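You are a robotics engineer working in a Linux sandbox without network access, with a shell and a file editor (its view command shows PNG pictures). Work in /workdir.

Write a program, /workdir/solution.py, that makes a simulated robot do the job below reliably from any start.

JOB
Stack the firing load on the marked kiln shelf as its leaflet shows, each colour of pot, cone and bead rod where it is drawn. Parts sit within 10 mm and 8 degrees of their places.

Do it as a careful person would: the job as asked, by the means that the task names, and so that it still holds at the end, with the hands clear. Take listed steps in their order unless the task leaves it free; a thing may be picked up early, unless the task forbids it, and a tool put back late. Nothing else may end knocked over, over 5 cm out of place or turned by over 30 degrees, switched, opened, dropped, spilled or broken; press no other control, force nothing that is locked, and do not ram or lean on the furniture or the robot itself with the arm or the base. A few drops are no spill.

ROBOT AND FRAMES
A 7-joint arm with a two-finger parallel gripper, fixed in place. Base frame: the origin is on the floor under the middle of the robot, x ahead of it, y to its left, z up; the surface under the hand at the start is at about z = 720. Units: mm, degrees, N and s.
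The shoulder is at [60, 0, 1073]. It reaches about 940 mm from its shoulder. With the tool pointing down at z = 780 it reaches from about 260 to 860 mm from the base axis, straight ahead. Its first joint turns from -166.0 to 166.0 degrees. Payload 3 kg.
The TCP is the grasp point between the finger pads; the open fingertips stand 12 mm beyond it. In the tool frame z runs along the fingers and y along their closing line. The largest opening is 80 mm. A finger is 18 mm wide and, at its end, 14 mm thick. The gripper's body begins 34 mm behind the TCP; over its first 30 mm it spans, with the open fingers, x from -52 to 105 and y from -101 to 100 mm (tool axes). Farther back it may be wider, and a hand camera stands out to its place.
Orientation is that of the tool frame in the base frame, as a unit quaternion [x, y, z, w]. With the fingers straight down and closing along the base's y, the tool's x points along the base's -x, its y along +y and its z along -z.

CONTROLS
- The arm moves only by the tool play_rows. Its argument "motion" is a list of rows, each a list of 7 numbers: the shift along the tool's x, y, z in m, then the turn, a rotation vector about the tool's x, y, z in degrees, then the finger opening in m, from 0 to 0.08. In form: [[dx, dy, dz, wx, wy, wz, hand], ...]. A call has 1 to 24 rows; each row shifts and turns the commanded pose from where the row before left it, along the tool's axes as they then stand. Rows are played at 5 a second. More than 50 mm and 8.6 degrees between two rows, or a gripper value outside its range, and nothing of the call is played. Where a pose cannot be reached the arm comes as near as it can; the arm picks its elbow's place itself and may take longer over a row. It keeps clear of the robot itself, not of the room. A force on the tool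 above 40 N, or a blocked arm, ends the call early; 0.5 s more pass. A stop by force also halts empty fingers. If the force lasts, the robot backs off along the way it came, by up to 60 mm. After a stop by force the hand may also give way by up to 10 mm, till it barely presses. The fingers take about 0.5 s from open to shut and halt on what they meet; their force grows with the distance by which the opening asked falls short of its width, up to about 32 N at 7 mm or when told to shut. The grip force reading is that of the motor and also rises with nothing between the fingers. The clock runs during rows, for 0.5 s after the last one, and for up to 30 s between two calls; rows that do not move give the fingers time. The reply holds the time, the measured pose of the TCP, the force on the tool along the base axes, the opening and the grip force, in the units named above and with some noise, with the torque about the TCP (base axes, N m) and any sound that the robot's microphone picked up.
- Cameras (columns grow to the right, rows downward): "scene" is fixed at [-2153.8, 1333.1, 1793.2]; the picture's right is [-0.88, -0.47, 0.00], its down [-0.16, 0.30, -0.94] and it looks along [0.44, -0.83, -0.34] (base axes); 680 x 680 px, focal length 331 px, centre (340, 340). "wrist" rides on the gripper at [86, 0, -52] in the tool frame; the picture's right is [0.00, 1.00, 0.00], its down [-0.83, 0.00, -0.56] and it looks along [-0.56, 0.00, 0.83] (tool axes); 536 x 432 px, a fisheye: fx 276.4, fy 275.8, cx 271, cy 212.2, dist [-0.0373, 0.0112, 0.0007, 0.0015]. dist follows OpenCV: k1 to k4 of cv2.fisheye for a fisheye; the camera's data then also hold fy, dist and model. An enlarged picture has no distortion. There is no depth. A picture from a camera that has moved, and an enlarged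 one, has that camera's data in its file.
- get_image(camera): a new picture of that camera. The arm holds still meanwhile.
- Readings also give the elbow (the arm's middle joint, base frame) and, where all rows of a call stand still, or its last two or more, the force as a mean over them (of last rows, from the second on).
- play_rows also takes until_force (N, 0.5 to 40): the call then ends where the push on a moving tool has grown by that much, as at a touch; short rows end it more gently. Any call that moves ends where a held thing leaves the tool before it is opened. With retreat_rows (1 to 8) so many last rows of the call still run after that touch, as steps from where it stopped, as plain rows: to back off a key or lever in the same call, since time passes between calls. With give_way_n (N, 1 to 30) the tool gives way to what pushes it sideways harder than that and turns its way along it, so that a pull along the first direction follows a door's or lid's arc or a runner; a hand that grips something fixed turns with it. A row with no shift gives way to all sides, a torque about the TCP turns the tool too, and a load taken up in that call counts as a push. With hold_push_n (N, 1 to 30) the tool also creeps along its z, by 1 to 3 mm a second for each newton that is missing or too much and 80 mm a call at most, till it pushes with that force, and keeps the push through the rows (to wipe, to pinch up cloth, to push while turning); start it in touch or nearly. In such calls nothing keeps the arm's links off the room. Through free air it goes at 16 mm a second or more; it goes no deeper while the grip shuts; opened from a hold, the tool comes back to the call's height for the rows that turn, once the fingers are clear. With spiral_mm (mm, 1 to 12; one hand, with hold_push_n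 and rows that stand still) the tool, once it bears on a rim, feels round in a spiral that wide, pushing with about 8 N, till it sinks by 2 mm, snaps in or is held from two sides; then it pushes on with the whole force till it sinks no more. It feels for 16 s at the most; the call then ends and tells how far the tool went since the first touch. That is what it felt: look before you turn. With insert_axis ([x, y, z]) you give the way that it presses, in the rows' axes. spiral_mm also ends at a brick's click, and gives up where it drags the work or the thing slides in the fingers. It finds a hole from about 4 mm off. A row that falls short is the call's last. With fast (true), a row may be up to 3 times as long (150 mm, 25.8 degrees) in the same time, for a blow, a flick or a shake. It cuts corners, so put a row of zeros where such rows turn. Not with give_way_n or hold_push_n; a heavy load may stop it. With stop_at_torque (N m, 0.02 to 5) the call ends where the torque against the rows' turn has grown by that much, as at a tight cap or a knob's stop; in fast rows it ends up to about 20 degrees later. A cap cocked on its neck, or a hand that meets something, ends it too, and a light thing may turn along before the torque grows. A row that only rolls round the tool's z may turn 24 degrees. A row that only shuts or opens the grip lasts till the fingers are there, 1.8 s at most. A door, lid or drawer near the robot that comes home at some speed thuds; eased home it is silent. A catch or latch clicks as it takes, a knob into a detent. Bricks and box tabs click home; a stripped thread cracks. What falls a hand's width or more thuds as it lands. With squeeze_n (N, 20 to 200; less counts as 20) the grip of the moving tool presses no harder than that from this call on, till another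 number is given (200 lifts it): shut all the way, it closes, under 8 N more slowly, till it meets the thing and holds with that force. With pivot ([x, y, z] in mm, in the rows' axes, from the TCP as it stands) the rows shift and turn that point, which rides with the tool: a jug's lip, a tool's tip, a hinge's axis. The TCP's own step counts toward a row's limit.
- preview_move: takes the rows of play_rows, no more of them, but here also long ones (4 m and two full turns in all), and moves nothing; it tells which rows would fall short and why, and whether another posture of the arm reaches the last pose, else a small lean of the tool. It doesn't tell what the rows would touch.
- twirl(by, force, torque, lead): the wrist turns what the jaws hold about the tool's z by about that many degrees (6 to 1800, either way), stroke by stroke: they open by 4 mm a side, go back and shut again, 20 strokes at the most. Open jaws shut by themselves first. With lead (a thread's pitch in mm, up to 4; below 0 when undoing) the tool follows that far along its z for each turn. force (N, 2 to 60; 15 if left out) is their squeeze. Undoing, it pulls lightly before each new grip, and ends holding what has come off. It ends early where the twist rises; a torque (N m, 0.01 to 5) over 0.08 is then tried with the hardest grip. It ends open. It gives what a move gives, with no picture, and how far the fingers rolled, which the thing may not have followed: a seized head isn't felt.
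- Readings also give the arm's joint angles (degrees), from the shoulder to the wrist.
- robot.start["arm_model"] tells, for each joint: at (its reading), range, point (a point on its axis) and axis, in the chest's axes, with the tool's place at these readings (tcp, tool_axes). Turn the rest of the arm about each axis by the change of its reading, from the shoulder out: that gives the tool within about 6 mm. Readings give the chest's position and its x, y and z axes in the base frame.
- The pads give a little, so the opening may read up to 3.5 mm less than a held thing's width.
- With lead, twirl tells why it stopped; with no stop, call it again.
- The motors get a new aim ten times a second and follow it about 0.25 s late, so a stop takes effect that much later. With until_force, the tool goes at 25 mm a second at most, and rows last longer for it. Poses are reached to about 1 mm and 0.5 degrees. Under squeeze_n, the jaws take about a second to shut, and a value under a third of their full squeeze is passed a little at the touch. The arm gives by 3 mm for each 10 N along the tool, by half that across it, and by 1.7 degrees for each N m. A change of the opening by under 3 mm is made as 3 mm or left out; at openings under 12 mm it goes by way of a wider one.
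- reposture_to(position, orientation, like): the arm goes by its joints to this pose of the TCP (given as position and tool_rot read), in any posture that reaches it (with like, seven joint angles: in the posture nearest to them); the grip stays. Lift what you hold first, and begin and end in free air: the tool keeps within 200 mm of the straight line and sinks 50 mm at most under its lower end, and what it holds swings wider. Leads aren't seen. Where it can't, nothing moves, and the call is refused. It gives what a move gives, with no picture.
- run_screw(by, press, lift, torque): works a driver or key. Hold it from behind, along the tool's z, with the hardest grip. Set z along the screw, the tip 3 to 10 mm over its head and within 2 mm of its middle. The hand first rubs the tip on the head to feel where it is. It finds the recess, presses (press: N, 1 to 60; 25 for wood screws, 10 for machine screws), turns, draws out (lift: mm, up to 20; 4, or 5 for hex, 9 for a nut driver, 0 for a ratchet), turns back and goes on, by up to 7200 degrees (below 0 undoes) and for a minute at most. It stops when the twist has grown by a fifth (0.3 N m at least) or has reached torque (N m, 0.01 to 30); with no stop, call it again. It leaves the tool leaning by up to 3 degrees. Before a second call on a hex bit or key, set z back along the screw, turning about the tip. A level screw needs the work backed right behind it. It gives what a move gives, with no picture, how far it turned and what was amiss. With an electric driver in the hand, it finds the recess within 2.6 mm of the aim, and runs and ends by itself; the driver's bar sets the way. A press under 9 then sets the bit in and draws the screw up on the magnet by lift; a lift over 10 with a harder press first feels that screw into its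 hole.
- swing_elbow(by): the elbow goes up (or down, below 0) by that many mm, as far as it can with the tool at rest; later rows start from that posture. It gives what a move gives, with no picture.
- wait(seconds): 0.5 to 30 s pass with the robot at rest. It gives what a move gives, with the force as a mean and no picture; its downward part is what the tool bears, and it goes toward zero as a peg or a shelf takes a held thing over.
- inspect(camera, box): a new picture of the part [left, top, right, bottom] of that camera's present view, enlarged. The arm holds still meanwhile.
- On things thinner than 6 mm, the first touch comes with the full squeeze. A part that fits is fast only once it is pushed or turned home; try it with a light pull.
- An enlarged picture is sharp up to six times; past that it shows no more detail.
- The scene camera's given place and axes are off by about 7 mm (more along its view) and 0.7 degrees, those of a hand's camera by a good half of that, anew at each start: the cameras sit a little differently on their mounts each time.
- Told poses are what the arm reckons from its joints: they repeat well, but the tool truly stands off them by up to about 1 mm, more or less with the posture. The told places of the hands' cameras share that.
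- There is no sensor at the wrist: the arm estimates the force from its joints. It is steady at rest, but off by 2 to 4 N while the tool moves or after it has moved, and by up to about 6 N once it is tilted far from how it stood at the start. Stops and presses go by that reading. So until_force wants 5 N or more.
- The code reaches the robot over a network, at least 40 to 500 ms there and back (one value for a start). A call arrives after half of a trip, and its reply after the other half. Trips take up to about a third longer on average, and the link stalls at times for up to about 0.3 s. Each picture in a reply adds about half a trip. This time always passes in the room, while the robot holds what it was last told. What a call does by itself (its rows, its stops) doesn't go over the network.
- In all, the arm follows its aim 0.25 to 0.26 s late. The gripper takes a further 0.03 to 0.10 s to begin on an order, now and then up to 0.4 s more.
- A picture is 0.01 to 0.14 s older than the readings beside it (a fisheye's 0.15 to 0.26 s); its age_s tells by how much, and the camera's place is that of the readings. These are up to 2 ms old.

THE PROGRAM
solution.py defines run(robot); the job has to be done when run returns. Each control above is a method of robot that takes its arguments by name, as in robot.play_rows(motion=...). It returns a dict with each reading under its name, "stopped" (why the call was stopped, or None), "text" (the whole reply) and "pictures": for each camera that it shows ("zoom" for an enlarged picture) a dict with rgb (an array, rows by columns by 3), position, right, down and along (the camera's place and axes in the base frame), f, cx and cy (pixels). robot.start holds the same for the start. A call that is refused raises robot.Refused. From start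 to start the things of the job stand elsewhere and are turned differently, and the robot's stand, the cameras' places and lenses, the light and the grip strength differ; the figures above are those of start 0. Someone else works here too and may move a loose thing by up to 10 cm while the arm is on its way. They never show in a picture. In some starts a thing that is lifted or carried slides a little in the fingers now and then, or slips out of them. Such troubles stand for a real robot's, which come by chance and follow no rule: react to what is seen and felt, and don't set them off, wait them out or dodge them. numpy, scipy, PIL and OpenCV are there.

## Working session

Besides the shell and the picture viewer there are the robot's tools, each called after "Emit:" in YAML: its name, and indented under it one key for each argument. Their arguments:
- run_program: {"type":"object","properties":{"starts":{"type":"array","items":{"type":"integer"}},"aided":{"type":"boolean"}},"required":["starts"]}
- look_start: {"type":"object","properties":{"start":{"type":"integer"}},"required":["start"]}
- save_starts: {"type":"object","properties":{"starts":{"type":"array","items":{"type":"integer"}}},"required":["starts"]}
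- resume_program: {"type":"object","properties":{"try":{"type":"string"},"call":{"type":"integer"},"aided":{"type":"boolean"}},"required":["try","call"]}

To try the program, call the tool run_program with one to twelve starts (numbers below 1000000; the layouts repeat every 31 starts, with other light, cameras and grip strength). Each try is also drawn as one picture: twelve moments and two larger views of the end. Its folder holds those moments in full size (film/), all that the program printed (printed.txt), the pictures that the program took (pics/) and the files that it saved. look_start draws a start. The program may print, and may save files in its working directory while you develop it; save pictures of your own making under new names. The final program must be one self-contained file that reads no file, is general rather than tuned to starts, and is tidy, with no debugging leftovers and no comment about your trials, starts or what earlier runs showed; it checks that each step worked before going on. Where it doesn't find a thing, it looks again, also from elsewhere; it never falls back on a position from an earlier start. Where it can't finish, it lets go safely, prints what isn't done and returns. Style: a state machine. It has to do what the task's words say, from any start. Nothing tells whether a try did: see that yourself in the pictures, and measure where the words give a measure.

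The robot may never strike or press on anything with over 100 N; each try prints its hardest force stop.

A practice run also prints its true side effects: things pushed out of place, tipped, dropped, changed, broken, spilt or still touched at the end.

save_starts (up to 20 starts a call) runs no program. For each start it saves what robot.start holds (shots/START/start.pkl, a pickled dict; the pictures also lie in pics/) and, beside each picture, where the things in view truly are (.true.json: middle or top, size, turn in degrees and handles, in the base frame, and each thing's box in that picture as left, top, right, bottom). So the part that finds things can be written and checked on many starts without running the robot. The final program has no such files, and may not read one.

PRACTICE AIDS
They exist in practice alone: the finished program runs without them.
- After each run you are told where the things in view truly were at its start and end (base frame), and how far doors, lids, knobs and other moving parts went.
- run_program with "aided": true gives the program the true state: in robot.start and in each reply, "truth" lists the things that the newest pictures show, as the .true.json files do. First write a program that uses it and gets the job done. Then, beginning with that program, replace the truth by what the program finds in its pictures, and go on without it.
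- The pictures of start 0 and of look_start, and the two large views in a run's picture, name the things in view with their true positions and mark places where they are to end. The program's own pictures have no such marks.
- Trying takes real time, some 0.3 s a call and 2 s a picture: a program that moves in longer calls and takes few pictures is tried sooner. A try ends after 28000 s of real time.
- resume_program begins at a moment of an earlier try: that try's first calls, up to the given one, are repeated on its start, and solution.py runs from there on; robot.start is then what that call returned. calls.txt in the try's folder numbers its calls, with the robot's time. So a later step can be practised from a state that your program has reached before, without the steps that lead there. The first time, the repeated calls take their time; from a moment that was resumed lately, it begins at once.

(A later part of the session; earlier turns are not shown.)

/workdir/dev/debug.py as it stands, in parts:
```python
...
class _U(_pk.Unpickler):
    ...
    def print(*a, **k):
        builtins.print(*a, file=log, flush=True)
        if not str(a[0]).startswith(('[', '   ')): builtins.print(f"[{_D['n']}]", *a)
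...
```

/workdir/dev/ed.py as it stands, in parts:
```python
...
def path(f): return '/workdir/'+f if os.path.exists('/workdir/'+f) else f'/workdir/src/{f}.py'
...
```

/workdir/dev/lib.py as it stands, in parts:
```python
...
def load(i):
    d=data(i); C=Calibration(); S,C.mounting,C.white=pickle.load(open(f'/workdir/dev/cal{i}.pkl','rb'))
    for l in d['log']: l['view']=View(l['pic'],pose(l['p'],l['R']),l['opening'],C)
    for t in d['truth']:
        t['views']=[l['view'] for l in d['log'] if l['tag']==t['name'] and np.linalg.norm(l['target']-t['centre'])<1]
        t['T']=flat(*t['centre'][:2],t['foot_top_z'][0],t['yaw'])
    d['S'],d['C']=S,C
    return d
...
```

Emit:
run_program:
  starts: [28,29,30,992,996,998,1000,1001,1003,1004,1008,1010]

```text
start 28: the program ran to its end; ended at 1053 s after 628 calls; force stops 0; side effects: none; picture: runs/025_start28/film.png
truly, at the start (base frame, mm): kiln stilt middle [654.0, 152.0, 737.0], turned -45.0 degrees; little pink pot middle [812.0, 140.0, 749.0], turned 77.0 degrees; kiln stilt middle [592.0, -59.0, 737.0], turned -175.0 degrees; little blue pot middle [846.0, 42.0, 749.0], turned 103.0 degrees; kiln stilt middle [756.0, 2.0, 737.0], turned -142.0 degrees; little green pot middle [706.0, 105.0, 749.0], turned 68.0 degrees; tall kiln post middle [161.0, 534.0, 732.0], turned -133.0 degrees; tall kiln post middle [166.0, 455.0, 765.0], turned -124.0 degrees; tall kiln post middle [250.0, 327.0, 765.0], turned -10.0 degrees; plain kiln shelf middle [378.0, 470.0, 774.0], turned -45.0 degrees; cone holder middle [412.0, 128.0, 738.0], turned -54.0 degrees; red witness cone middle [338.0, 317.0, 759.0], turned -45.0 degrees; yellow witness cone middle [341.0, 264.0, 759.0], turned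 -45.0 degrees; grey witness cone middle [295.0, 274.0, 759.0], turned -45.0 degrees; bead rack middle [587.0, 58.0, 751.0], turned 23.0 degrees; orange bead rod middle [693.0, -21.0, 750.0], turned -45.0 degrees
truly, at the end (base frame, mm): kiln stilt middle [532.0, 339.0, 746.0], turned -45.0 degrees; little blue pot middle [532.0, 340.0, 773.0], turned 143.0 degrees; tall kiln post middle [451.0, 279.0, 774.0], turned 135.0 degrees; plain kiln shelf middle [546.0, 280.0, 813.0], turned -44.0 degrees; cone holder middle [514.0, 245.0, 826.0], turned -45.0 degrees; red witness cone middle [490.0, 267.0, 851.0], turned -45.0 degrees; yellow witness cone middle [512.0, 244.0, 851.0], turned -45.0 degrees; grey witness cone middle [534.0, 221.0, 851.0], turned -45.0 degrees; bead rack middle [572.0, 306.0, 839.0], turned -45.0 degrees; orange bead rod middle [561.0, 294.0, 854.0], turned 135.0 degrees; purple bead rod middle [583.0, 317.0, 854.0], turned 135.0 degrees; marked kiln shelf middle [548.0, 279.0, 734.0], turned -45.0 degrees; kiln board middle [516.0, 248.0, 745.0], turned -45.0 degrees; firing load leaflet middle [701.0, 511.0, 853.0], turned -37.0 degrees
The load is stacked as the leaflet shows.

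start 29: the program ran to its end; ended at 885 s after 593 calls; force stops 0; side effects: none; picture: runs/025_start29/film.png
truly, at the start (base frame, mm): kiln stilt middle [636.0, 126.0, 737.0], turned 67.0 degrees; little pink pot middle [783.0, 182.0, 749.0], turned 53.0 degrees; little green pot middle [701.0, 236.0, 749.0], turned -59.0 degrees; tall kiln post middle [238.0, 439.0, 765.0], turned -109.0 degrees; tall kiln post middle [180.0, 388.0, 765.0], turned -159.0 degrees; tall kiln post middle [272.0, 306.0, 765.0], turned -85.0 degrees; plain kiln shelf middle [378.0, 470.0, 774.0], turned -45.0 degrees; cone holder middle [412.0, 180.0, 738.0], turned 48.0 degrees; red witness cone middle [338.0, 317.0, 759.0], turned -45.0 degrees; yellow witness cone middle [341.0, 264.0, 759.0], turned -45.0 degrees; grey witness cone middle [295.0, 274.0, 759.0], turned -45.0 degrees; bead rack middle [557.0, 26.0, 751.0], turned -118.0 degrees; orange bead rod middle [693.0, -21.0, 750.0], turned -45.0 degrees; purple bead rod middle [658.0, -56.0, 750.0], turned -45.0 degrees; kiln board middle [516.0, 248.0, 745.0], turned -45.0 degrees; marked kiln shelf middle [548.0, 279.0, 734.0], turned -45.0 degrees
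truly, at the end (base frame, mm): little pink pot middle [520.0, 252.0, 773.0], turned 76.0 degrees; tall kiln post middle [451.0, 280.0, 774.0], turned 135.0 degrees; plain kiln shelf middle [548.0, 280.0, 813.0], turned -45.0 degrees; cone holder middle [511.0, 245.0, 826.0], turned 135.0 degrees; red witness cone middle [487.0, 266.0, 851.0], turned -45.0 degrees; yellow witness cone middle [510.0, 243.0, 851.0], turned -45.0 degrees; grey witness cone middle [532.0, 221.0, 851.0], turned -45.0 degrees; bead rack middle [572.0, 304.0, 839.0], turned -45.0 degrees; orange bead rod middle [560.0, 293.0, 854.0], turned 135.0 degrees; purple bead rod middle [583.0, 316.0, 854.0], turned 135.0 degrees; marked kiln shelf middle [548.0, 279.0, 734.0], turned -45.0 degrees; kiln board middle [516.0, 248.0, 745.0], turned -45.0 degrees; firing load leaflet middle [691.0, 512.0, 853.0], turned -52.0 degrees
The load is stacked as the leaflet shows.

start 30: the program ran to its end; ended at 1105 s after 627 calls; force stops 0; side effects: none; picture: runs/025_start30/film.png
truly, at the start (base frame, mm): kiln stilt middle [690.0, 160.0, 737.0], turned -93.0 degrees; little pink pot middle [920.0, 190.0, 739.0], turned 161.0 degrees; kiln stilt middle [785.0, 92.0, 737.0], turned -45.0 degrees; little blue pot middle [900.0, -24.0, 745.0], turned -47.0 degrees; kiln stilt middle [809.0, 14.0, 737.0], turned -168.0 degrees; little green pot middle [791.0, 200.0, 749.0], turned 83.0 degrees; tall kiln post middle [267.0, 365.0, 765.0], turned 56.0 degrees; tall kiln post middle [180.0, 478.0, 755.0], turned 179.0 degrees; tall kiln post middle [392.0, 221.0, 765.0], turned 139.0 degrees; plain kiln shelf middle [449.0, 470.0, 774.0], turned -45.0 degrees; cone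 holder middle [535.0, 117.0, 738.0], turned 10.0 degrees; red witness cone middle [408.0, 317.0, 759.0], turned -45.0 degrees; yellow witness cone middle [412.0, 264.0, 759.0], turned -45.0 degrees; grey witness cone middle [366.0, 274.0, 759.0], turned -45.0 degrees; bead rack middle [640.0, 67.0, 751.0], turned -45.0 degrees; orange bead rod middle [764.0, -21.0, 750.0], turned -45.0 degrees
truly, at the end (base frame, mm): kiln stilt middle [599.0, 337.0, 746.0], turned -45.0 degrees; little blue pot middle [601.0, 338.0, 773.0], turned -117.0 degrees; tall kiln post middle [617.0, 181.0, 774.0], turned -45.0 degrees; tall kiln post middle [522.0, 280.0, 774.0], turned 135.0 degrees; plain kiln shelf middle [617.0, 281.0, 813.0], turned -44.0 degrees; cone holder middle [581.0, 244.0, 826.0], turned 135.0 degrees; red witness cone middle [557.0, 265.0, 851.0], turned -45.0 degrees; yellow witness cone middle [579.0, 243.0, 851.0], turned -45.0 degrees; grey witness cone middle [601.0, 220.0, 851.0], turned -45.0 degrees; bead rack middle [641.0, 302.0, 839.0], turned -45.0 degrees; orange bead rod middle [629.0, 291.0, 854.0], turned 135.0 degrees; purple bead rod middle [652.0, 313.0, 854.0], turned 135.0 degrees; marked kiln shelf middle [619.0, 279.0, 734.0], turned -45.0 degrees; kiln board middle [587.0, 248.0, 745.0], turned -45.0 degrees; firing load leaflet middle [798.0, 478.0, 853.0], turned -50.0 degrees
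pick: the clay stilt has moved
The load is stacked as the leaflet shows.

start 992: the program ran to its end; ended at 1080 s after 684 calls; force stops 0; side effects: none; picture: runs/025_start992/film.png
truly, at the start (base frame, mm): kiln stilt middle [378.0, -269.0, 737.0], turned -107.0 degrees; little pink pot middle [753.0, -469.0, 739.0], turned 3.0 degrees; kiln stilt middle [533.0, -399.0, 737.0], turned 14.0 degrees; little blue pot middle [629.0, -425.0, 749.0], turned 49.0 degrees; kiln stilt middle [614.0, -546.0, 735.0], turned -78.0 degrees; little green pot middle [672.0, -289.0, 749.0], turned -16.0 degrees; tall kiln post middle [473.0, 314.0, 755.0], turned -19.0 degrees; tall kiln post middle [565.0, 317.0, 732.0], turned -13.0 degrees; tall kiln post middle [401.0, -45.0, 765.0], turned 116.0 degrees; plain kiln shelf middle [600.0, 115.0, 774.0], turned -90.0 degrees; cone holder middle [420.0, -160.0, 738.0], turned -90.0 degrees; red witness cone middle [463.0, 35.0, 759.0], turned -90.0 degrees; yellow witness cone middle [428.0, -5.0, 759.0], turned -90.0 degrees; grey witness cone middle [403.0, 35.0, 759.0], turned -90.0 degrees; bead rack middle [494.0, -307.0, 751.0], turned -16.0 degrees; orange bead rod middle [475.0, -455.0, 750.0], turned -90.0 degrees
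truly, at the end (base frame, mm): little pink pot middle [545.0, -140.0, 773.0], turned -18.0 degrees; tall kiln post middle [517.0, -71.0, 774.0], turned -90.0 degrees; plain kiln shelf middle [585.0, -139.0, 813.0], turned -89.0 degrees; cone holder middle [537.0, -142.0, 826.0], turned -90.0 degrees; red witness cone middle [535.0, -110.0, 851.0], turned -90.0 degrees; yellow witness cone middle [535.0, -142.0, 851.0], turned -90.0 degrees; grey witness cone middle [535.0, -174.0, 851.0], turned -91.0 degrees; bead rack middle [622.0, -141.0, 839.0], turned -90.0 degrees; orange bead rod middle [606.0, -141.0, 854.0], turned 90.0 degrees; purple bead rod middle [638.0, -141.0, 854.0], turned 90.0 degrees; marked kiln shelf middle [585.0, -140.0, 734.0], turned -90.0 degrees; kiln board middle [540.0, -140.0, 745.0], turned -90.0 degrees; firing load leaflet middle [854.0, -121.0, 853.0], turned -99.0 degrees
The load is stacked as the leaflet shows.

start 996: the program ran to its end; ended at 981 s after 632 calls; force stops 0; side effects: none; picture: runs/025_start996/film.png
truly, at the start (base frame, mm): kiln stilt middle [617.0, 221.0, 737.0], turned 43.0 degrees; little pink pot middle [740.0, 240.0, 749.0], turned -78.0 degrees; kiln stilt middle [602.0, 149.0, 737.0], turned 23.0 degrees; little blue pot middle [798.0, 108.0, 749.0], turned -143.0 degrees; kiln stilt middle [725.0, 71.0, 737.0], turned 163.0 degrees; little green pot middle [644.0, 302.0, 749.0], turned -89.0 degrees; tall kiln post middle [54.0, 543.0, 755.0], turned -35.0 degrees; tall kiln post middle [192.0, 475.0, 765.0], turned 73.0 degrees; tall kiln post middle [185.0, 393.0, 765.0], turned 23.0 degrees; plain kiln shelf middle [307.0, 541.0, 774.0], turned -45.0 degrees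; cone holder middle [281.0, 232.0, 735.0], turned 127.0 degrees; red witness cone middle [267.0, 387.0, 759.0], turned -45.0 degrees; yellow witness cone middle [270.0, 334.0, 759.0], turned -45.0 degrees; grey witness cone middle [225.0, 345.0, 759.0], turned -45.0 degrees; bead rack middle [472.0, 102.0, 751.0], turned -105.0 degrees; orange bead rod middle [622.0, 50.0, 750.0], turned -45.0 degrees
truly, at the end (base frame, mm): little blue pot middle [460.0, 410.0, 773.0], turned -100.0 degrees; tall kiln post middle [379.0, 350.0, 774.0], turned -45.0 degrees; plain kiln shelf middle [475.0, 351.0, 813.0], turned -45.0 degrees; cone holder middle [441.0, 315.0, 826.0], turned 135.0 degrees; red witness cone middle [418.0, 336.0, 851.0], turned -45.0 degrees; yellow witness cone middle [439.0, 313.0, 851.0], turned -45.0 degrees; grey witness cone middle [461.0, 291.0, 851.0], turned -46.0 degrees; bead rack middle [502.0, 377.0, 839.0], turned -45.0 degrees; orange bead rod middle [490.0, 366.0, 854.0], turned -45.0 degrees; purple bead rod middle [513.0, 388.0, 854.0], turned -45.0 degrees; marked kiln shelf middle [477.0, 350.0, 734.0], turned -45.0 degrees; kiln board middle [445.0, 318.0, 745.0], turned -45.0 degrees; firing load leaflet middle [665.0, 540.0, 853.0], turned -47.0 degrees
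pick: the arm stopped: stopped in row 3: the held thing left the tool; the commanded pose is now the measured one
The load is stacked as the leaflet shows.

start 998: the program ran to its end; ended at 1039 s after 638 calls; force stops 0; side effects: none; picture: runs/025_start998/film.png
truly, at the start (base frame, mm): kiln stilt middle [538.0, -101.0, 733.0], turned -29.0 degrees; little pink pot middle [805.0, 8.0, 739.0], turned -74.0 degrees; kiln stilt middle [619.0, 92.0, 737.0], turned 137.0 degrees; little blue pot middle [697.0, 65.0, 749.0], turned -143.0 degrees; kiln stilt middle [668.0, -4.0, 737.0], turned -139.0 degrees; little green pot middle [639.0, 229.0, 749.0], turned 59.0 degrees; tall kiln post middle [156.0, 340.0, 765.0], turned -92.0 degrees; tall kiln post middle [98.0, 407.0, 765.0], turned 102.0 degrees; tall kiln post middle [212.0, 354.0, 765.0], turned -40.0 degrees; plain kiln shelf middle [307.0, 470.0, 774.0], turned -45.0 degrees; cone holder middle [406.0, 42.0, 736.0], turned 147.0 degrees; red witness cone middle [267.0, 317.0, 759.0], turned -45.0 degrees; yellow witness cone middle [271.0, 264.0, 759.0], turned -45.0 degrees; grey witness cone middle [225.0, 274.0, 759.0], turned -45.0 degrees; bead rack middle [335.0, 181.0, 751.0], turned -118.0 degrees; orange bead rod middle [622.0, -21.0, 750.0], turned -45.0 degrees
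truly, at the end (base frame, mm): kiln stilt middle [461.0, 339.0, 746.0], turned 135.0 degrees; little blue pot middle [460.0, 339.0, 773.0], turned -104.0 degrees; tall kiln post middle [381.0, 279.0, 774.0], turned 45.0 degrees; plain kiln shelf middle [477.0, 280.0, 813.0], turned -45.0 degrees; cone holder middle [441.0, 244.0, 826.0], turned -45.0 degrees; red witness cone middle [417.0, 266.0, 851.0], turned -45.0 degrees; yellow witness cone middle [439.0, 243.0, 851.0], turned -45.0 degrees; grey witness cone middle [461.0, 221.0, 851.0], turned -45.0 degrees; bead rack middle [502.0, 305.0, 839.0], turned -45.0 degrees; orange bead rod middle [490.0, 294.0, 854.0], turned 135.0 degrees; purple bead rod middle [512.0, 316.0, 854.0], turned 135.0 degrees; marked kiln shelf middle [477.0, 279.0, 734.0], turned -45.0 degrees; kiln board middle [445.0, 248.0, 745.0], turned -45.0 degrees; firing load leaflet middle [659.0, 476.0, 853.0], turned -53.0 degrees
pick: the fingers did not close on the part
The load is stacked as the leaflet shows.

start 1000: the program ran to its end; ended at 899 s after 598 calls; force stops 0; side effects: none; picture: runs/025_start1000/film.png
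truly, at the start (base frame, mm): kiln stilt middle [519.0, 185.0, 737.0], turned 72.0 degrees; little pink pot middle [704.0, 223.0, 749.0], turned -45.0 degrees; kiln stilt middle [636.0, 130.0, 737.0], turned 10.0 degrees; little blue pot middle [744.0, 144.0, 749.0], turned -31.0 degrees; kiln stilt middle [755.0, 47.0, 734.0], turned -95.0 degrees; little green pot middle [573.0, 234.0, 749.0], turned 30.0 degrees; tall kiln post middle [123.0, 468.0, 765.0], turned 24.0 degrees; tall kiln post middle [68.0, 495.0, 765.0], turned -59.0 degrees; tall kiln post middle [163.0, 383.0, 765.0], turned -25.0 degrees; plain kiln shelf middle [307.0, 541.0, 774.0], turned -45.0 degrees; cone holder middle [311.0, 222.0, 738.0], turned -19.0 degrees; red witness cone middle [267.0, 387.0, 759.0], turned -45.0 degrees; yellow witness cone middle [270.0, 334.0, 759.0], turned -45.0 degrees; grey witness cone middle [225.0, 345.0, 759.0], turned -45.0 degrees; bead rack middle [445.0, 97.0, 751.0], turned -61.0 degrees; orange bead rod middle [622.0, 50.0, 750.0], turned -45.0 degrees
truly, at the end (base frame, mm): tall kiln post middle [380.0, 350.0, 774.0], turned -45.0 degrees; plain kiln shelf middle [476.0, 351.0, 813.0], turned -44.0 degrees; cone holder middle [442.0, 315.0, 826.0], turned -45.0 degrees; red witness cone middle [418.0, 336.0, 851.0], turned -45.0 degrees; yellow witness cone middle [440.0, 314.0, 851.0], turned -45.0 degrees; grey witness cone middle [462.0, 291.0, 851.0], turned -45.0 degrees; bead rack middle [502.0, 373.0, 839.0], turned -45.0 degrees; orange bead rod middle [490.0, 362.0, 854.0], turned -45.0 degrees; purple bead rod middle [512.0, 386.0, 854.0], turned -45.0 degrees; marked kiln shelf middle [477.0, 350.0, 734.0], turned -45.0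 degrees; kiln board middle [445.0, 318.0, 745.0], turned -45.0 degrees; firing load leaflet middle [646.0, 575.0, 853.0], turned -39.0 degrees
The load is stacked as the leaflet shows.

start 1001: the program ran to its end; ended at 1039 s after 686 calls; force stops 0; side effects: none; picture: runs/025_start1001/film.png
truly, at the start (base frame, mm): kiln stilt middle [279.0, 183.0, 737.0], turned 142.0 degrees; little pink pot middle [760.0, 110.0, 749.0], turned -166.0 degrees; kiln stilt middle [546.0, -95.0, 735.0], turned 163.0 degrees; little blue pot middle [756.0, -24.0, 746.0], turned 5.0 degrees; kiln stilt middle [680.0, 52.0, 737.0], turned -51.0 degrees; little green pot middle [603.0, 73.0, 749.0], turned -158.0 degrees; tall kiln post middle [89.0, 530.0, 755.0], turned -63.0 degrees; tall kiln post middle [147.0, 426.0, 765.0], turned 10.0 degrees; tall kiln post middle [174.0, 338.0, 765.0], turned -139.0 degrees; plain kiln shelf middle [308.0, 470.0, 774.0], turned -45.0 degrees; cone holder middle [387.0, 113.0, 738.0], turned 80.0 degrees; red witness cone middle [267.0, 317.0, 759.0], turned -45.0 degrees; yellow witness cone middle [271.0, 263.0, 759.0], turned -45.0 degrees; grey witness cone middle [225.0, 274.0, 759.0], turned -45.0 degrees; bead rack middle [468.0, 18.0, 751.0], turned -126.0 degrees; orange bead rod middle [622.0, -21.0, 750.0], turned -45.0 degrees
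truly, at the end (base frame, mm): kiln stilt middle [461.0, 340.0, 746.0], turned 135.0 degrees; little blue pot middle [460.0, 340.0, 773.0], turned 125.0 degrees; tall kiln post middle [382.0, 279.0, 774.0], turned -135.0 degrees; plain kiln shelf middle [478.0, 279.0, 813.0], turned -45.0 degrees; cone holder middle [442.0, 244.0, 826.0], turned 135.0 degrees; red witness cone middle [418.0, 264.0, 851.0], turned -45.0 degrees; yellow witness cone middle [441.0, 242.0, 851.0], turned -45.0 degrees; grey witness cone middle [462.0, 219.0, 851.0], turned -45.0 degrees; bead rack middle [502.0, 303.0, 839.0], turned -45.0 degrees; orange bead rod middle [491.0, 291.0, 854.0], turned -45.0 degrees; purple bead rod middle [514.0, 314.0, 854.0], turned 135.0 degrees; marked kiln shelf middle [477.0, 279.0, 734.0], turned -45.0 degrees; kiln board middle [445.0, 247.0, 745.0], turned -45.0 degrees; firing load leaflet middle [633.0, 466.0, 853.0], turned -45.0 degrees
carry: the arm stopped: the held thing left the tool; the commanded pose is now the measured one
pick: the clay holder has moved
The load is stacked as the leaflet shows.

start 1003: the program ran to its end; ended at 1025 s after 596 calls; force stops 0; side effects: none; picture: runs/025_start1003/film.png
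truly, at the start (base frame, mm): kiln stilt middle [547.0, 186.0, 737.0], turned 172.0 degrees; little pink pot middle [804.0, 258.0, 739.0], turned 175.0 degrees; kiln stilt middle [639.0, 198.0, 737.0], turned -157.0 degrees; little blue pot middle [809.0, 86.0, 744.0], turned -88.0 degrees; kiln stilt middle [707.0, 139.0, 737.0], turned 121.0 degrees; little green pot middle [629.0, 309.0, 749.0], turned 23.0 degrees; tall kiln post middle [140.0, 416.0, 765.0], turned -115.0 degrees; tall kiln post middle [81.0, 543.0, 755.0], turned 21.0 degrees; tall kiln post middle [292.0, 296.0, 765.0], turned 57.0 degrees; plain kiln shelf middle [308.0, 541.0, 774.0], turned -45.0 degrees; cone holder middle [378.0, 200.0, 738.0], turned 15.0 degrees; red witness cone middle [267.0, 387.0, 759.0], turned -45.0 degrees; yellow witness cone middle [271.0, 334.0, 759.0], turned -45.0 degrees; grey witness cone middle [225.0, 345.0, 759.0], turned -45.0 degrees; bead rack middle [473.0, 87.0, 751.0], turned 21.0 degrees; orange bead rod middle [622.0, 49.0, 750.0], turned -45.0 degrees
truly, at the end (base frame, mm): little pink pot middle [448.0, 324.0, 773.0], turned -140.0 degrees; kiln stilt middle [448.0, 322.0, 746.0], turned 135.0 degrees; little green pot middle [537.0, 334.0, 773.0], turned 30.0 degrees; tall kiln post middle [476.0, 253.0, 774.0], turned 135.0 degrees; tall kiln post middle [380.0, 350.0, 774.0], turned 45.0 degrees; plain kiln shelf middle [477.0, 349.0, 813.0], turned -45.0 degrees; cone holder middle [441.0, 315.0, 826.0], turned 135.0 degrees; red witness cone middle [418.0, 336.0, 851.0], turned -45.0 degrees; yellow witness cone middle [439.0, 314.0, 851.0], turned -45.0 degrees; grey witness cone middle [461.0, 291.0, 851.0], turned -45.0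 degrees; bead rack middle [502.0, 376.0, 839.0], turned 135.0 degrees; orange bead rod middle [491.0, 364.0, 854.0], turned -45.0 degrees; purple bead rod middle [513.0, 387.0, 854.0], turned -45.0 degrees; marked kiln shelf middle [477.0, 350.0, 734.0], turned -45.0 degrees; kiln board middle [445.0, 318.0, 745.0], turned -45.0 degrees; firing load leaflet middle [626.0, 582.0, 853.0], turned -40.0 degrees
The load is stacked as the leaflet shows.

start 1004: the program ran to its end; ended at 906 s after 627 calls; force stops 0; side effects: none; picture: runs/025_start1004/film.png
truly, at the start (base frame, mm): kiln stilt middle [648.0, -355.0, 737.0], turned -108.0 degrees; little pink pot middle [747.0, -361.0, 749.0], turned 87.0 degrees; kiln stilt middle [418.0, -417.0, 735.0], turned 96.0 degrees; little blue pot middle [704.0, -463.0, 749.0], turned -114.0 degrees; kiln stilt middle [630.0, -462.0, 737.0], turned -150.0 degrees; little green pot middle [414.0, -338.0, 746.0], turned 114.0 degrees; tall kiln post middle [560.0, 332.0, 755.0], turned -164.0 degrees; tall kiln post middle [528.0, 191.0, 765.0], turned -63.0 degrees; tall kiln post middle [542.0, 41.0, 765.0], turned 40.0 degrees; plain kiln shelf middle [650.0, 165.0, 774.0], turned -90.0 degrees; cone holder middle [414.0, -91.0, 734.0], turned -88.0 degrees; red witness cone middle [513.0, 85.0, 759.0], turned -90.0 degrees; yellow witness cone middle [478.0, 45.0, 759.0], turned -90.0 degrees; grey witness cone middle [453.0, 85.0, 759.0], turned -90.0 degrees; bead rack middle [500.0, -255.0, 751.0], turned -90.0 degrees; orange bead rod middle [525.0, -405.0, 750.0], turned -90.0 degrees
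truly, at the end (base frame, mm): kiln stilt middle [595.0, -89.0, 746.0], turned -179.0 degrees; tall kiln post middle [566.0, -22.0, 774.0], turned 90.0 degrees; tall kiln post middle [568.0, -159.0, 774.0], turned -90.0 degrees; plain kiln shelf middle [635.0, -92.0, 813.0], turned -90.0 degrees; cone holder middle [585.0, -91.0, 826.0], turned -91.0 degrees; red witness cone middle [583.0, -59.0, 851.0], turned -90.0 degrees; yellow witness cone middle [582.0, -91.0, 851.0], turned -91.0 degrees; grey witness cone middle [581.0, -123.0, 851.0], turned -90.0 degrees; bead rack middle [669.0, -90.0, 839.0], turned -90.0 degrees; orange bead rod middle [653.0, -89.0, 854.0], turned -90.0 degrees; purple bead rod middle [685.0, -91.0, 854.0], turned -90.0 degrees; marked kiln shelf middle [635.0, -90.0, 734.0], turned -90.0 degrees; kiln board middle [590.0, -90.0, 745.0], turned -90.0 degrees; firing load leaflet middle [882.0, -8.0, 853.0], turned -86.0 degrees
pick: the arm stopped: it fell short of a pose
The load is stacked as the leaflet shows.

start 1008: the program ran to its end; ended at 1057 s after 654 calls; force stops 0; side effects: none; picture: runs/025_start1008/film.png
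truly, at the start (base frame, mm): kiln stilt middle [507.0, -65.0, 733.0], turned 22.0 degrees; little pink pot middle [783.0, 205.0, 739.0], turned -39.0 degrees; kiln stilt middle [608.0, 127.0, 737.0], turned -45.0 degrees; little blue pot middle [699.0, 11.0, 749.0], turned 58.0 degrees; kiln stilt middle [769.0, 81.0, 737.0], turned -45.0 degrees; little green pot middle [602.0, 227.0, 749.0], turned -36.0 degrees; tall kiln post middle [94.0, 599.0, 732.0], turned 117.0 degrees; tall kiln post middle [73.0, 419.0, 765.0], turned 149.0 degrees; tall kiln post middle [111.0, 364.0, 765.0], turned 20.0 degrees; plain kiln shelf middle [272.0, 506.0, 774.0], turned -45.0 degrees; cone holder middle [284.0, 242.0, 738.0], turned -4.0 degrees; red witness cone middle [232.0, 352.0, 759.0], turned -45.0 degrees; yellow witness cone middle [235.0, 299.0, 759.0], turned -45.0 degrees; grey witness cone middle [189.0, 309.0, 759.0], turned -45.0 degrees; bead rack middle [443.0, 79.0, 751.0], turned -158.0 degrees; orange bead rod middle [587.0, 14.0, 750.0], turned -45.0 degrees
truly, at the end (base frame, mm): kiln stilt middle [427.0, 374.0, 746.0], turned 45.0 degrees; little blue pot middle [426.0, 374.0, 773.0], turned 107.0 degrees; tall kiln post middle [346.0, 314.0, 774.0], turned 135.0 degrees; plain kiln shelf middle [442.0, 314.0, 813.0], turned -45.0 degrees; cone holder middle [408.0, 280.0, 826.0], turned -45.0 degrees; red witness cone middle [384.0, 301.0, 851.0], turned -45.0 degrees; yellow witness cone middle [406.0, 279.0, 851.0], turned -45.0 degrees; grey witness cone middle [428.0, 256.0, 851.0], turned -46.0 degrees; bead rack middle [469.0, 342.0, 839.0], turned -45.0 degrees; orange bead rod middle [458.0, 331.0, 854.0], turned -45.0 degrees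; purple bead rod middle [481.0, 354.0, 854.0], turned 135.0 degrees; marked kiln shelf middle [442.0, 315.0, 734.0], turned -45.0 degrees; kiln board middle [410.0, 283.0, 745.0], turned -45.0 degrees; firing load leaflet middle [610.0, 483.0, 853.0], turned -46.0 degrees
The load is stacked as the leaflet shows.

start 1010: the program ran to its end; ended at 878 s after 626 calls; force stops 0; side effects: none; picture: runs/025_start1010/film.png
truly, at the start (base frame, mm): kiln stilt middle [536.0, -292.0, 737.0], turned 139.0 degrees; little pink pot middle [650.0, -349.0, 749.0], turned 173.0 degrees; kiln stilt middle [572.0, -407.0, 737.0], turned -99.0 degrees; little blue pot middle [654.0, -519.0, 749.0], turned -152.0 degrees; kiln stilt middle [580.0, -553.0, 733.0], turned -41.0 degrees; little green pot middle [637.0, -276.0, 749.0], turned -176.0 degrees; tall kiln post middle [460.0, 291.0, 755.0], turned 74.0 degrees; tall kiln post middle [460.0, 218.0, 765.0], turned 75.0 degrees; tall kiln post middle [379.0, -56.0, 765.0], turned -139.0 degrees; plain kiln shelf middle [600.0, 115.0, 774.0], turned -90.0 degrees; cone holder middle [369.0, -293.0, 736.0], turned 85.0 degrees; red witness cone middle [463.0, 35.0, 759.0], turned -90.0 degrees; yellow witness cone middle [428.0, -5.0, 759.0], turned -90.0 degrees; grey witness cone middle [403.0, 35.0, 759.0], turned -90.0 degrees; bead rack middle [450.0, -305.0, 751.0], turned -90.0 degrees; orange bead rod middle [475.0, -455.0, 750.0], turned -90.0 degrees
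truly, at the end (base frame, mm): little blue pot middle [616.0, -84.0, 773.0], turned -113.0 degrees; tall kiln post middle [516.0, -71.0, 774.0], turned 0.0 degrees; tall kiln post middle [516.0, -207.0, 774.0], turned 1.0 degrees; plain kiln shelf middle [585.0, -138.0, 813.0], turned -90.0 degrees; cone holder middle [535.0, -139.0, 826.0], turned -90.0 degrees; red witness cone middle [533.0, -107.0, 851.0], turned -90.0 degrees; yellow witness cone middle [532.0, -138.0, 851.0], turned -90.0 degrees; grey witness cone middle [532.0, -171.0, 851.0], turned -90.0 degrees; bead rack middle [619.0, -141.0, 839.0], turned -90.0 degrees; orange bead rod middle [603.0, -140.0, 854.0], turned 90.0 degrees; purple bead rod middle [635.0, -140.0, 854.0], turned 90.0 degrees; marked kiln shelf middle [585.0, -140.0, 734.0], turned -90.0 degrees; kiln board middle [540.0, -140.0, 745.0], turned -90.0 degrees; firing load leaflet middle [852.0, -90.0, 853.0], turned -82.0 degrees
pick: the clay stilt has moved
The load is stacked as the leaflet shows.
```

```bash
cd /workdir; cmp solution.py dev/solution_v025.py && echo same; ls runs/025_start28 runs/025_start28/film; ls runs/025_start28/pics | wc -l; ls runs/025_start28/pics | tail -8; ls runs/025_start28/pics | grep -c true; for d in runs/025_*; do echo "$d: $(tr '\n' '|' < $d/printed.txt)"; done
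```

```text
same
runs/025_start28:
calls.txt
film
film.png
pics
printed.txt
solution.py

runs/025_start28/film:
00_0s.png
01_40s.png
02_75s.png
03_122s.png
04_173s.png
05_238s.png
06_371s.png
07_512s.png
08_668s.png
09_781s.png
10_916s.png
11_1053s.png
250
673_zoom.json
673_zoom.png
676_zoom.json
676_zoom.png
679_zoom.json
679_zoom.png
682_zoom.json
682_zoom.png
0
runs/025_start1000: The load is stacked as the leaflet shows.|
runs/025_start1001: carry: the arm stopped: the held thing left the tool; the commanded pose is now the measured one|pick: the clay holder has moved|The load is stacked as the leaflet shows.|
runs/025_start1003: The load is stacked as the leaflet shows.|
runs/025_start1004: pick: the arm stopped: it fell short of a pose|The load is stacked as the leaflet shows.|
runs/025_start1008: The load is stacked as the leaflet shows.|
runs/025_start1010: pick: the clay stilt has moved|The load is stacked as the leaflet shows.|
runs/025_start28: The load is stacked as the leaflet shows.|
runs/025_start29: The load is stacked as the leaflet shows.|
runs/025_start30: pick: the clay stilt has moved|The load is stacked as the leaflet shows.|
runs/025_start992: The load is stacked as the leaflet shows.|
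runs/025_start996: pick: the arm stopped: stopped in row 3: the held thing left the tool; the commanded pose is now the measured one|The load is stacked as the leaflet shows.|
runs/025_start998: pick: the fingers did not close on the part|The load is stacked as the leaflet shows.|
```

View /workdir/runs/025_start30/film.png

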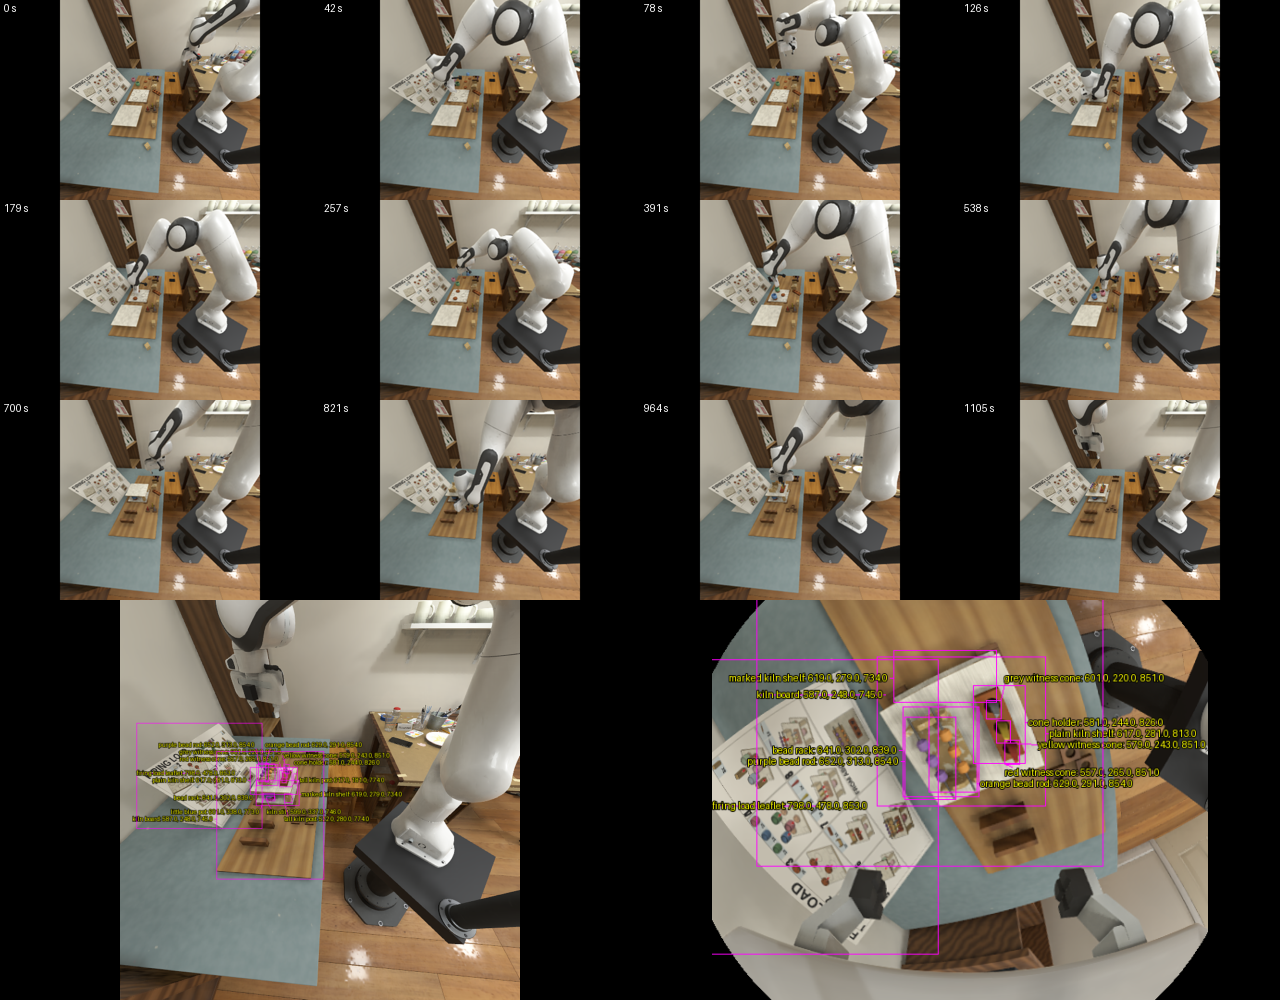

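```bash
cd /workdir/dev && export OMP_NUM_THREADS=1 && cat > t_end25.py <<'E'
import numpy as np, cv2, glob, json, os
# true end states as told by run_program (x, y, yaw); first entry is the marked shelf
D={
28:"M 548 279 -45;stilt 532 339 -45;blue 532 340 0;post 451 279 135;shelf 546 280 -44;holder 514 245 -45;red 490 267 -45;yellow 512 244 -45;grey 534 221 -45;rack 572 306 -45;orange 561 294 135;purple 583 317 135",
29:"M 548 279 -45;pink 520 252 0;post 451 280 135;shelf 548 280 -45;holder 511 245 135;red 487 266 -45;yellow 510 243 -45;grey 532 221 -45;rack 572 304 -45;orange 560 293 135;purple 583 316 135",
30:"M 619 279 -45;stilt 599 337 -45;blue 601 338 0;post 617 181 -45;post 522 280 135;shelf 617 281 -44;holder 581 244 135;red 557 265 -45;yellow 579 243 -45;grey 601 220 -45;rack 641 302 -45;orange 629 291 135;purple 652 313 135",
992:"M 585 -140 -90;pink 545 -140 0;post 517 -71 -90;shelf 585 -139 -89;holder 537 -142 -90;red 535 -110 -90;yellow 535 -142 -90;grey 535 -174 -91;rack 622 -141 -90;orange 606 -141 90;purple 638 -141 90",
996:"M 477 350 -45;blue 460 410 0;post 379 350 -45;shelf 475 351 -45;holder 441 315 135;red 418 336 -45;yellow 439 313 -45;grey 461 291 -46;rack 502 377 -45;orange 490 366 -45;purple 513 388 -45",
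998:"M 477 279 -45;stilt 461 339 135;blue 460 339 0;post 381 279 45;shelf 477 280 -45;holder 441 244 -45;red 417 266 -45;yellow 439 243 -45;grey 461 221 -45;rack 502 305 -45;orange 490 294 135;purple 512 316 135",
1000:"M 477 350 -45;post 380 350 -45;shelf 476 351 -44;holder 442 315 -45;red 418 336 -45;yellow 440 314 -45;grey 462 291 -45;rack 502 373 -45;orange 490 362 -45;purple 512 386 -45",
1001:"M 477 279 -45;stilt 461 340 135;blue 460 340 0;post 382 279 -135;shelf 478 279 -45;holder 442 244 135;red 418 264 -45;yellow 441 242 -45;grey 462 219 -45;rack 502 303 -45;orange 491 291 -45;purple 514 314 135",
1003:"M 477 350 -45;pink 448 324 0;stilt 448 322 135;green 537 334 0;post 476 253 135;post 380 350 45;shelf 477 349 -45;holder 441 315 135;red 418 336 -45;yellow 439 314 -45;grey 461 291 -45;rack 502 376 135;orange 491 364 -45;purple 513 387 -45",
1004:"M 635 -90 -90;stilt 595 -89 -179;post 566 -22 90;post 568 -159 -90;shelf 635 -92 -90;holder 585 -91 -91;red 583 -59 -90;yellow 582 -91 -91;grey 581 -123 -90;rack 669 -90 -90;orange 653 -89 -90;purple 685 -91 -90",
1008:"M 442 315 -45;stilt 427 374 45;blue 426 374 0;post 346 314 135;shelf 442 314 -45;holder 408 280 -45;red 384 301 -45;yellow 406 279 -45;grey 428 256 -46;rack 469 342 -45;orange 458 331 -45;purple 481 354 135",
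1010:"M 585 -140 -90;blue 616 -84 0;post 516 -71 0;post 516 -207 1;shelf 585 -138 -90;holder 535 -139 -90;red 533 -107 -90;yellow 532 -138 -90;grey 532 -171 -90;rack 619 -141 -90;orange 603 -140 90;purple 635 -140 90"}
R=[(-54,30),(54,30),(0,-40)]
P=dict(stilt=R,blue=R[:1],green=R[1:2],pink=R[2:],post=[(0,68.5),(68.5,-68.5),(-68.5,-68.5)],shelf=[(0,0)],holder=[(0,-50)],rack=[(0,35)],red=[(-32,-52.3)],yellow=[(0,-52.3)],grey=[(32,-52.3)],orange=[(0,19)],purple=[(0,51)])
S=dict(stilt=90,post=90,shelf=90,holder=180,rack=180,orange=180,purple=180,red=120,yellow=120,grey=120)
low,leaf=[],[]
for s,t in D.items():
    rows=[r.split() for r in t.split(';')]; x0,y0,a=map(float,rows[0][1:]); c,n=np.cos(np.radians(a)),np.sin(np.radians(a)); e=[]
    for k,x,y,w in rows[1:]:
        dx,dy=float(x)-x0,float(y)-y0; uv=np.array([c*dx+n*dy,-n*dx+c*dy]); p=S.get(k)
        e.append((np.linalg.norm(np.array(P[k])-uv,axis=1).min(),abs((float(w)-a+p/2)%p-p/2) if p else 0,k))
    print(s,'worst %.1f mm (%s), %.0f deg'%(max(e)[0],max(e)[2],max(x[1] for x in e)))
    # the views that the program took of the lower tier before covering it
    tgt=np.array([x0,y0,739+25.]); hits=[]
    for f in sorted(glob.glob(f'/workdir/runs/025_start{s}/pics/*_zoom.json'),key=lambda f:int(os.path.basename(f).split('_')[0])):
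        j=json.load(open(f)); d=tgt-j['position']
        if abs(np.linalg.norm(d)-260)<7 and np.dot(d/np.linalg.norm(d),j['along'])>0.997 and int(os.path.basename(f).split('_')[0])>150: hits.append((f,j))
    f,j=max(hits[-3:],key=lambda h:np.dot(h[1]['right'][:2],(c,n)))
    im=cv2.imread(f[:-5]+'.png'); A=np.array([j['right'],j['down'],j['along']])
    for (u,v),z,r in [(q,53,22) for q in R]+[(q,70,12) for q in P['post']]:
        p=A@(np.array([x0+c*u-n*v,y0+n*u+c*v,739+z])-j['position']); cv2.circle(im,(int(p[0]/p[2]*j['f']+j['cx']),int(p[1]/p[2]*j['f']+j['cy'])),int(10/p[2]*j['f']),(0,0,255),1)
    im=cv2.resize(im,(400,400),interpolation=cv2.INTER_AREA); cv2.putText(im,f'{s} #{os.path.basename(f)[:3]} of {len(hits)}',(5,20),0,.6,(0,0,0),2); low.append(im)
cv2.imwrite('lower25.png',np.vstack([np.hstack(low[i:i+4]) for i in (0,4,8)]))
E
python3 t_end25.py
```

```text
28 worst 2.9 mm (red), 1 deg
29 worst 2.3 mm (grey), 0 deg
30 worst 3.7 mm (orange), 1 deg
992 worst 3.0 mm (grey), 1 deg
996 worst 2.6 mm (orange), 1 deg
998 worst 2.3 mm (grey), 0 deg
1000 worst 1.8 mm (rack), 1 deg
1001 worst 1.9 mm (stilt), 0 deg
1003 worst 2.4 mm (pink), 0 deg
1004 worst 2.0 mm (shelf), 1 deg
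1008 worst 4.2 mm (purple), 1 deg
1010 worst 2.2 mm (blue), 1 deg
```

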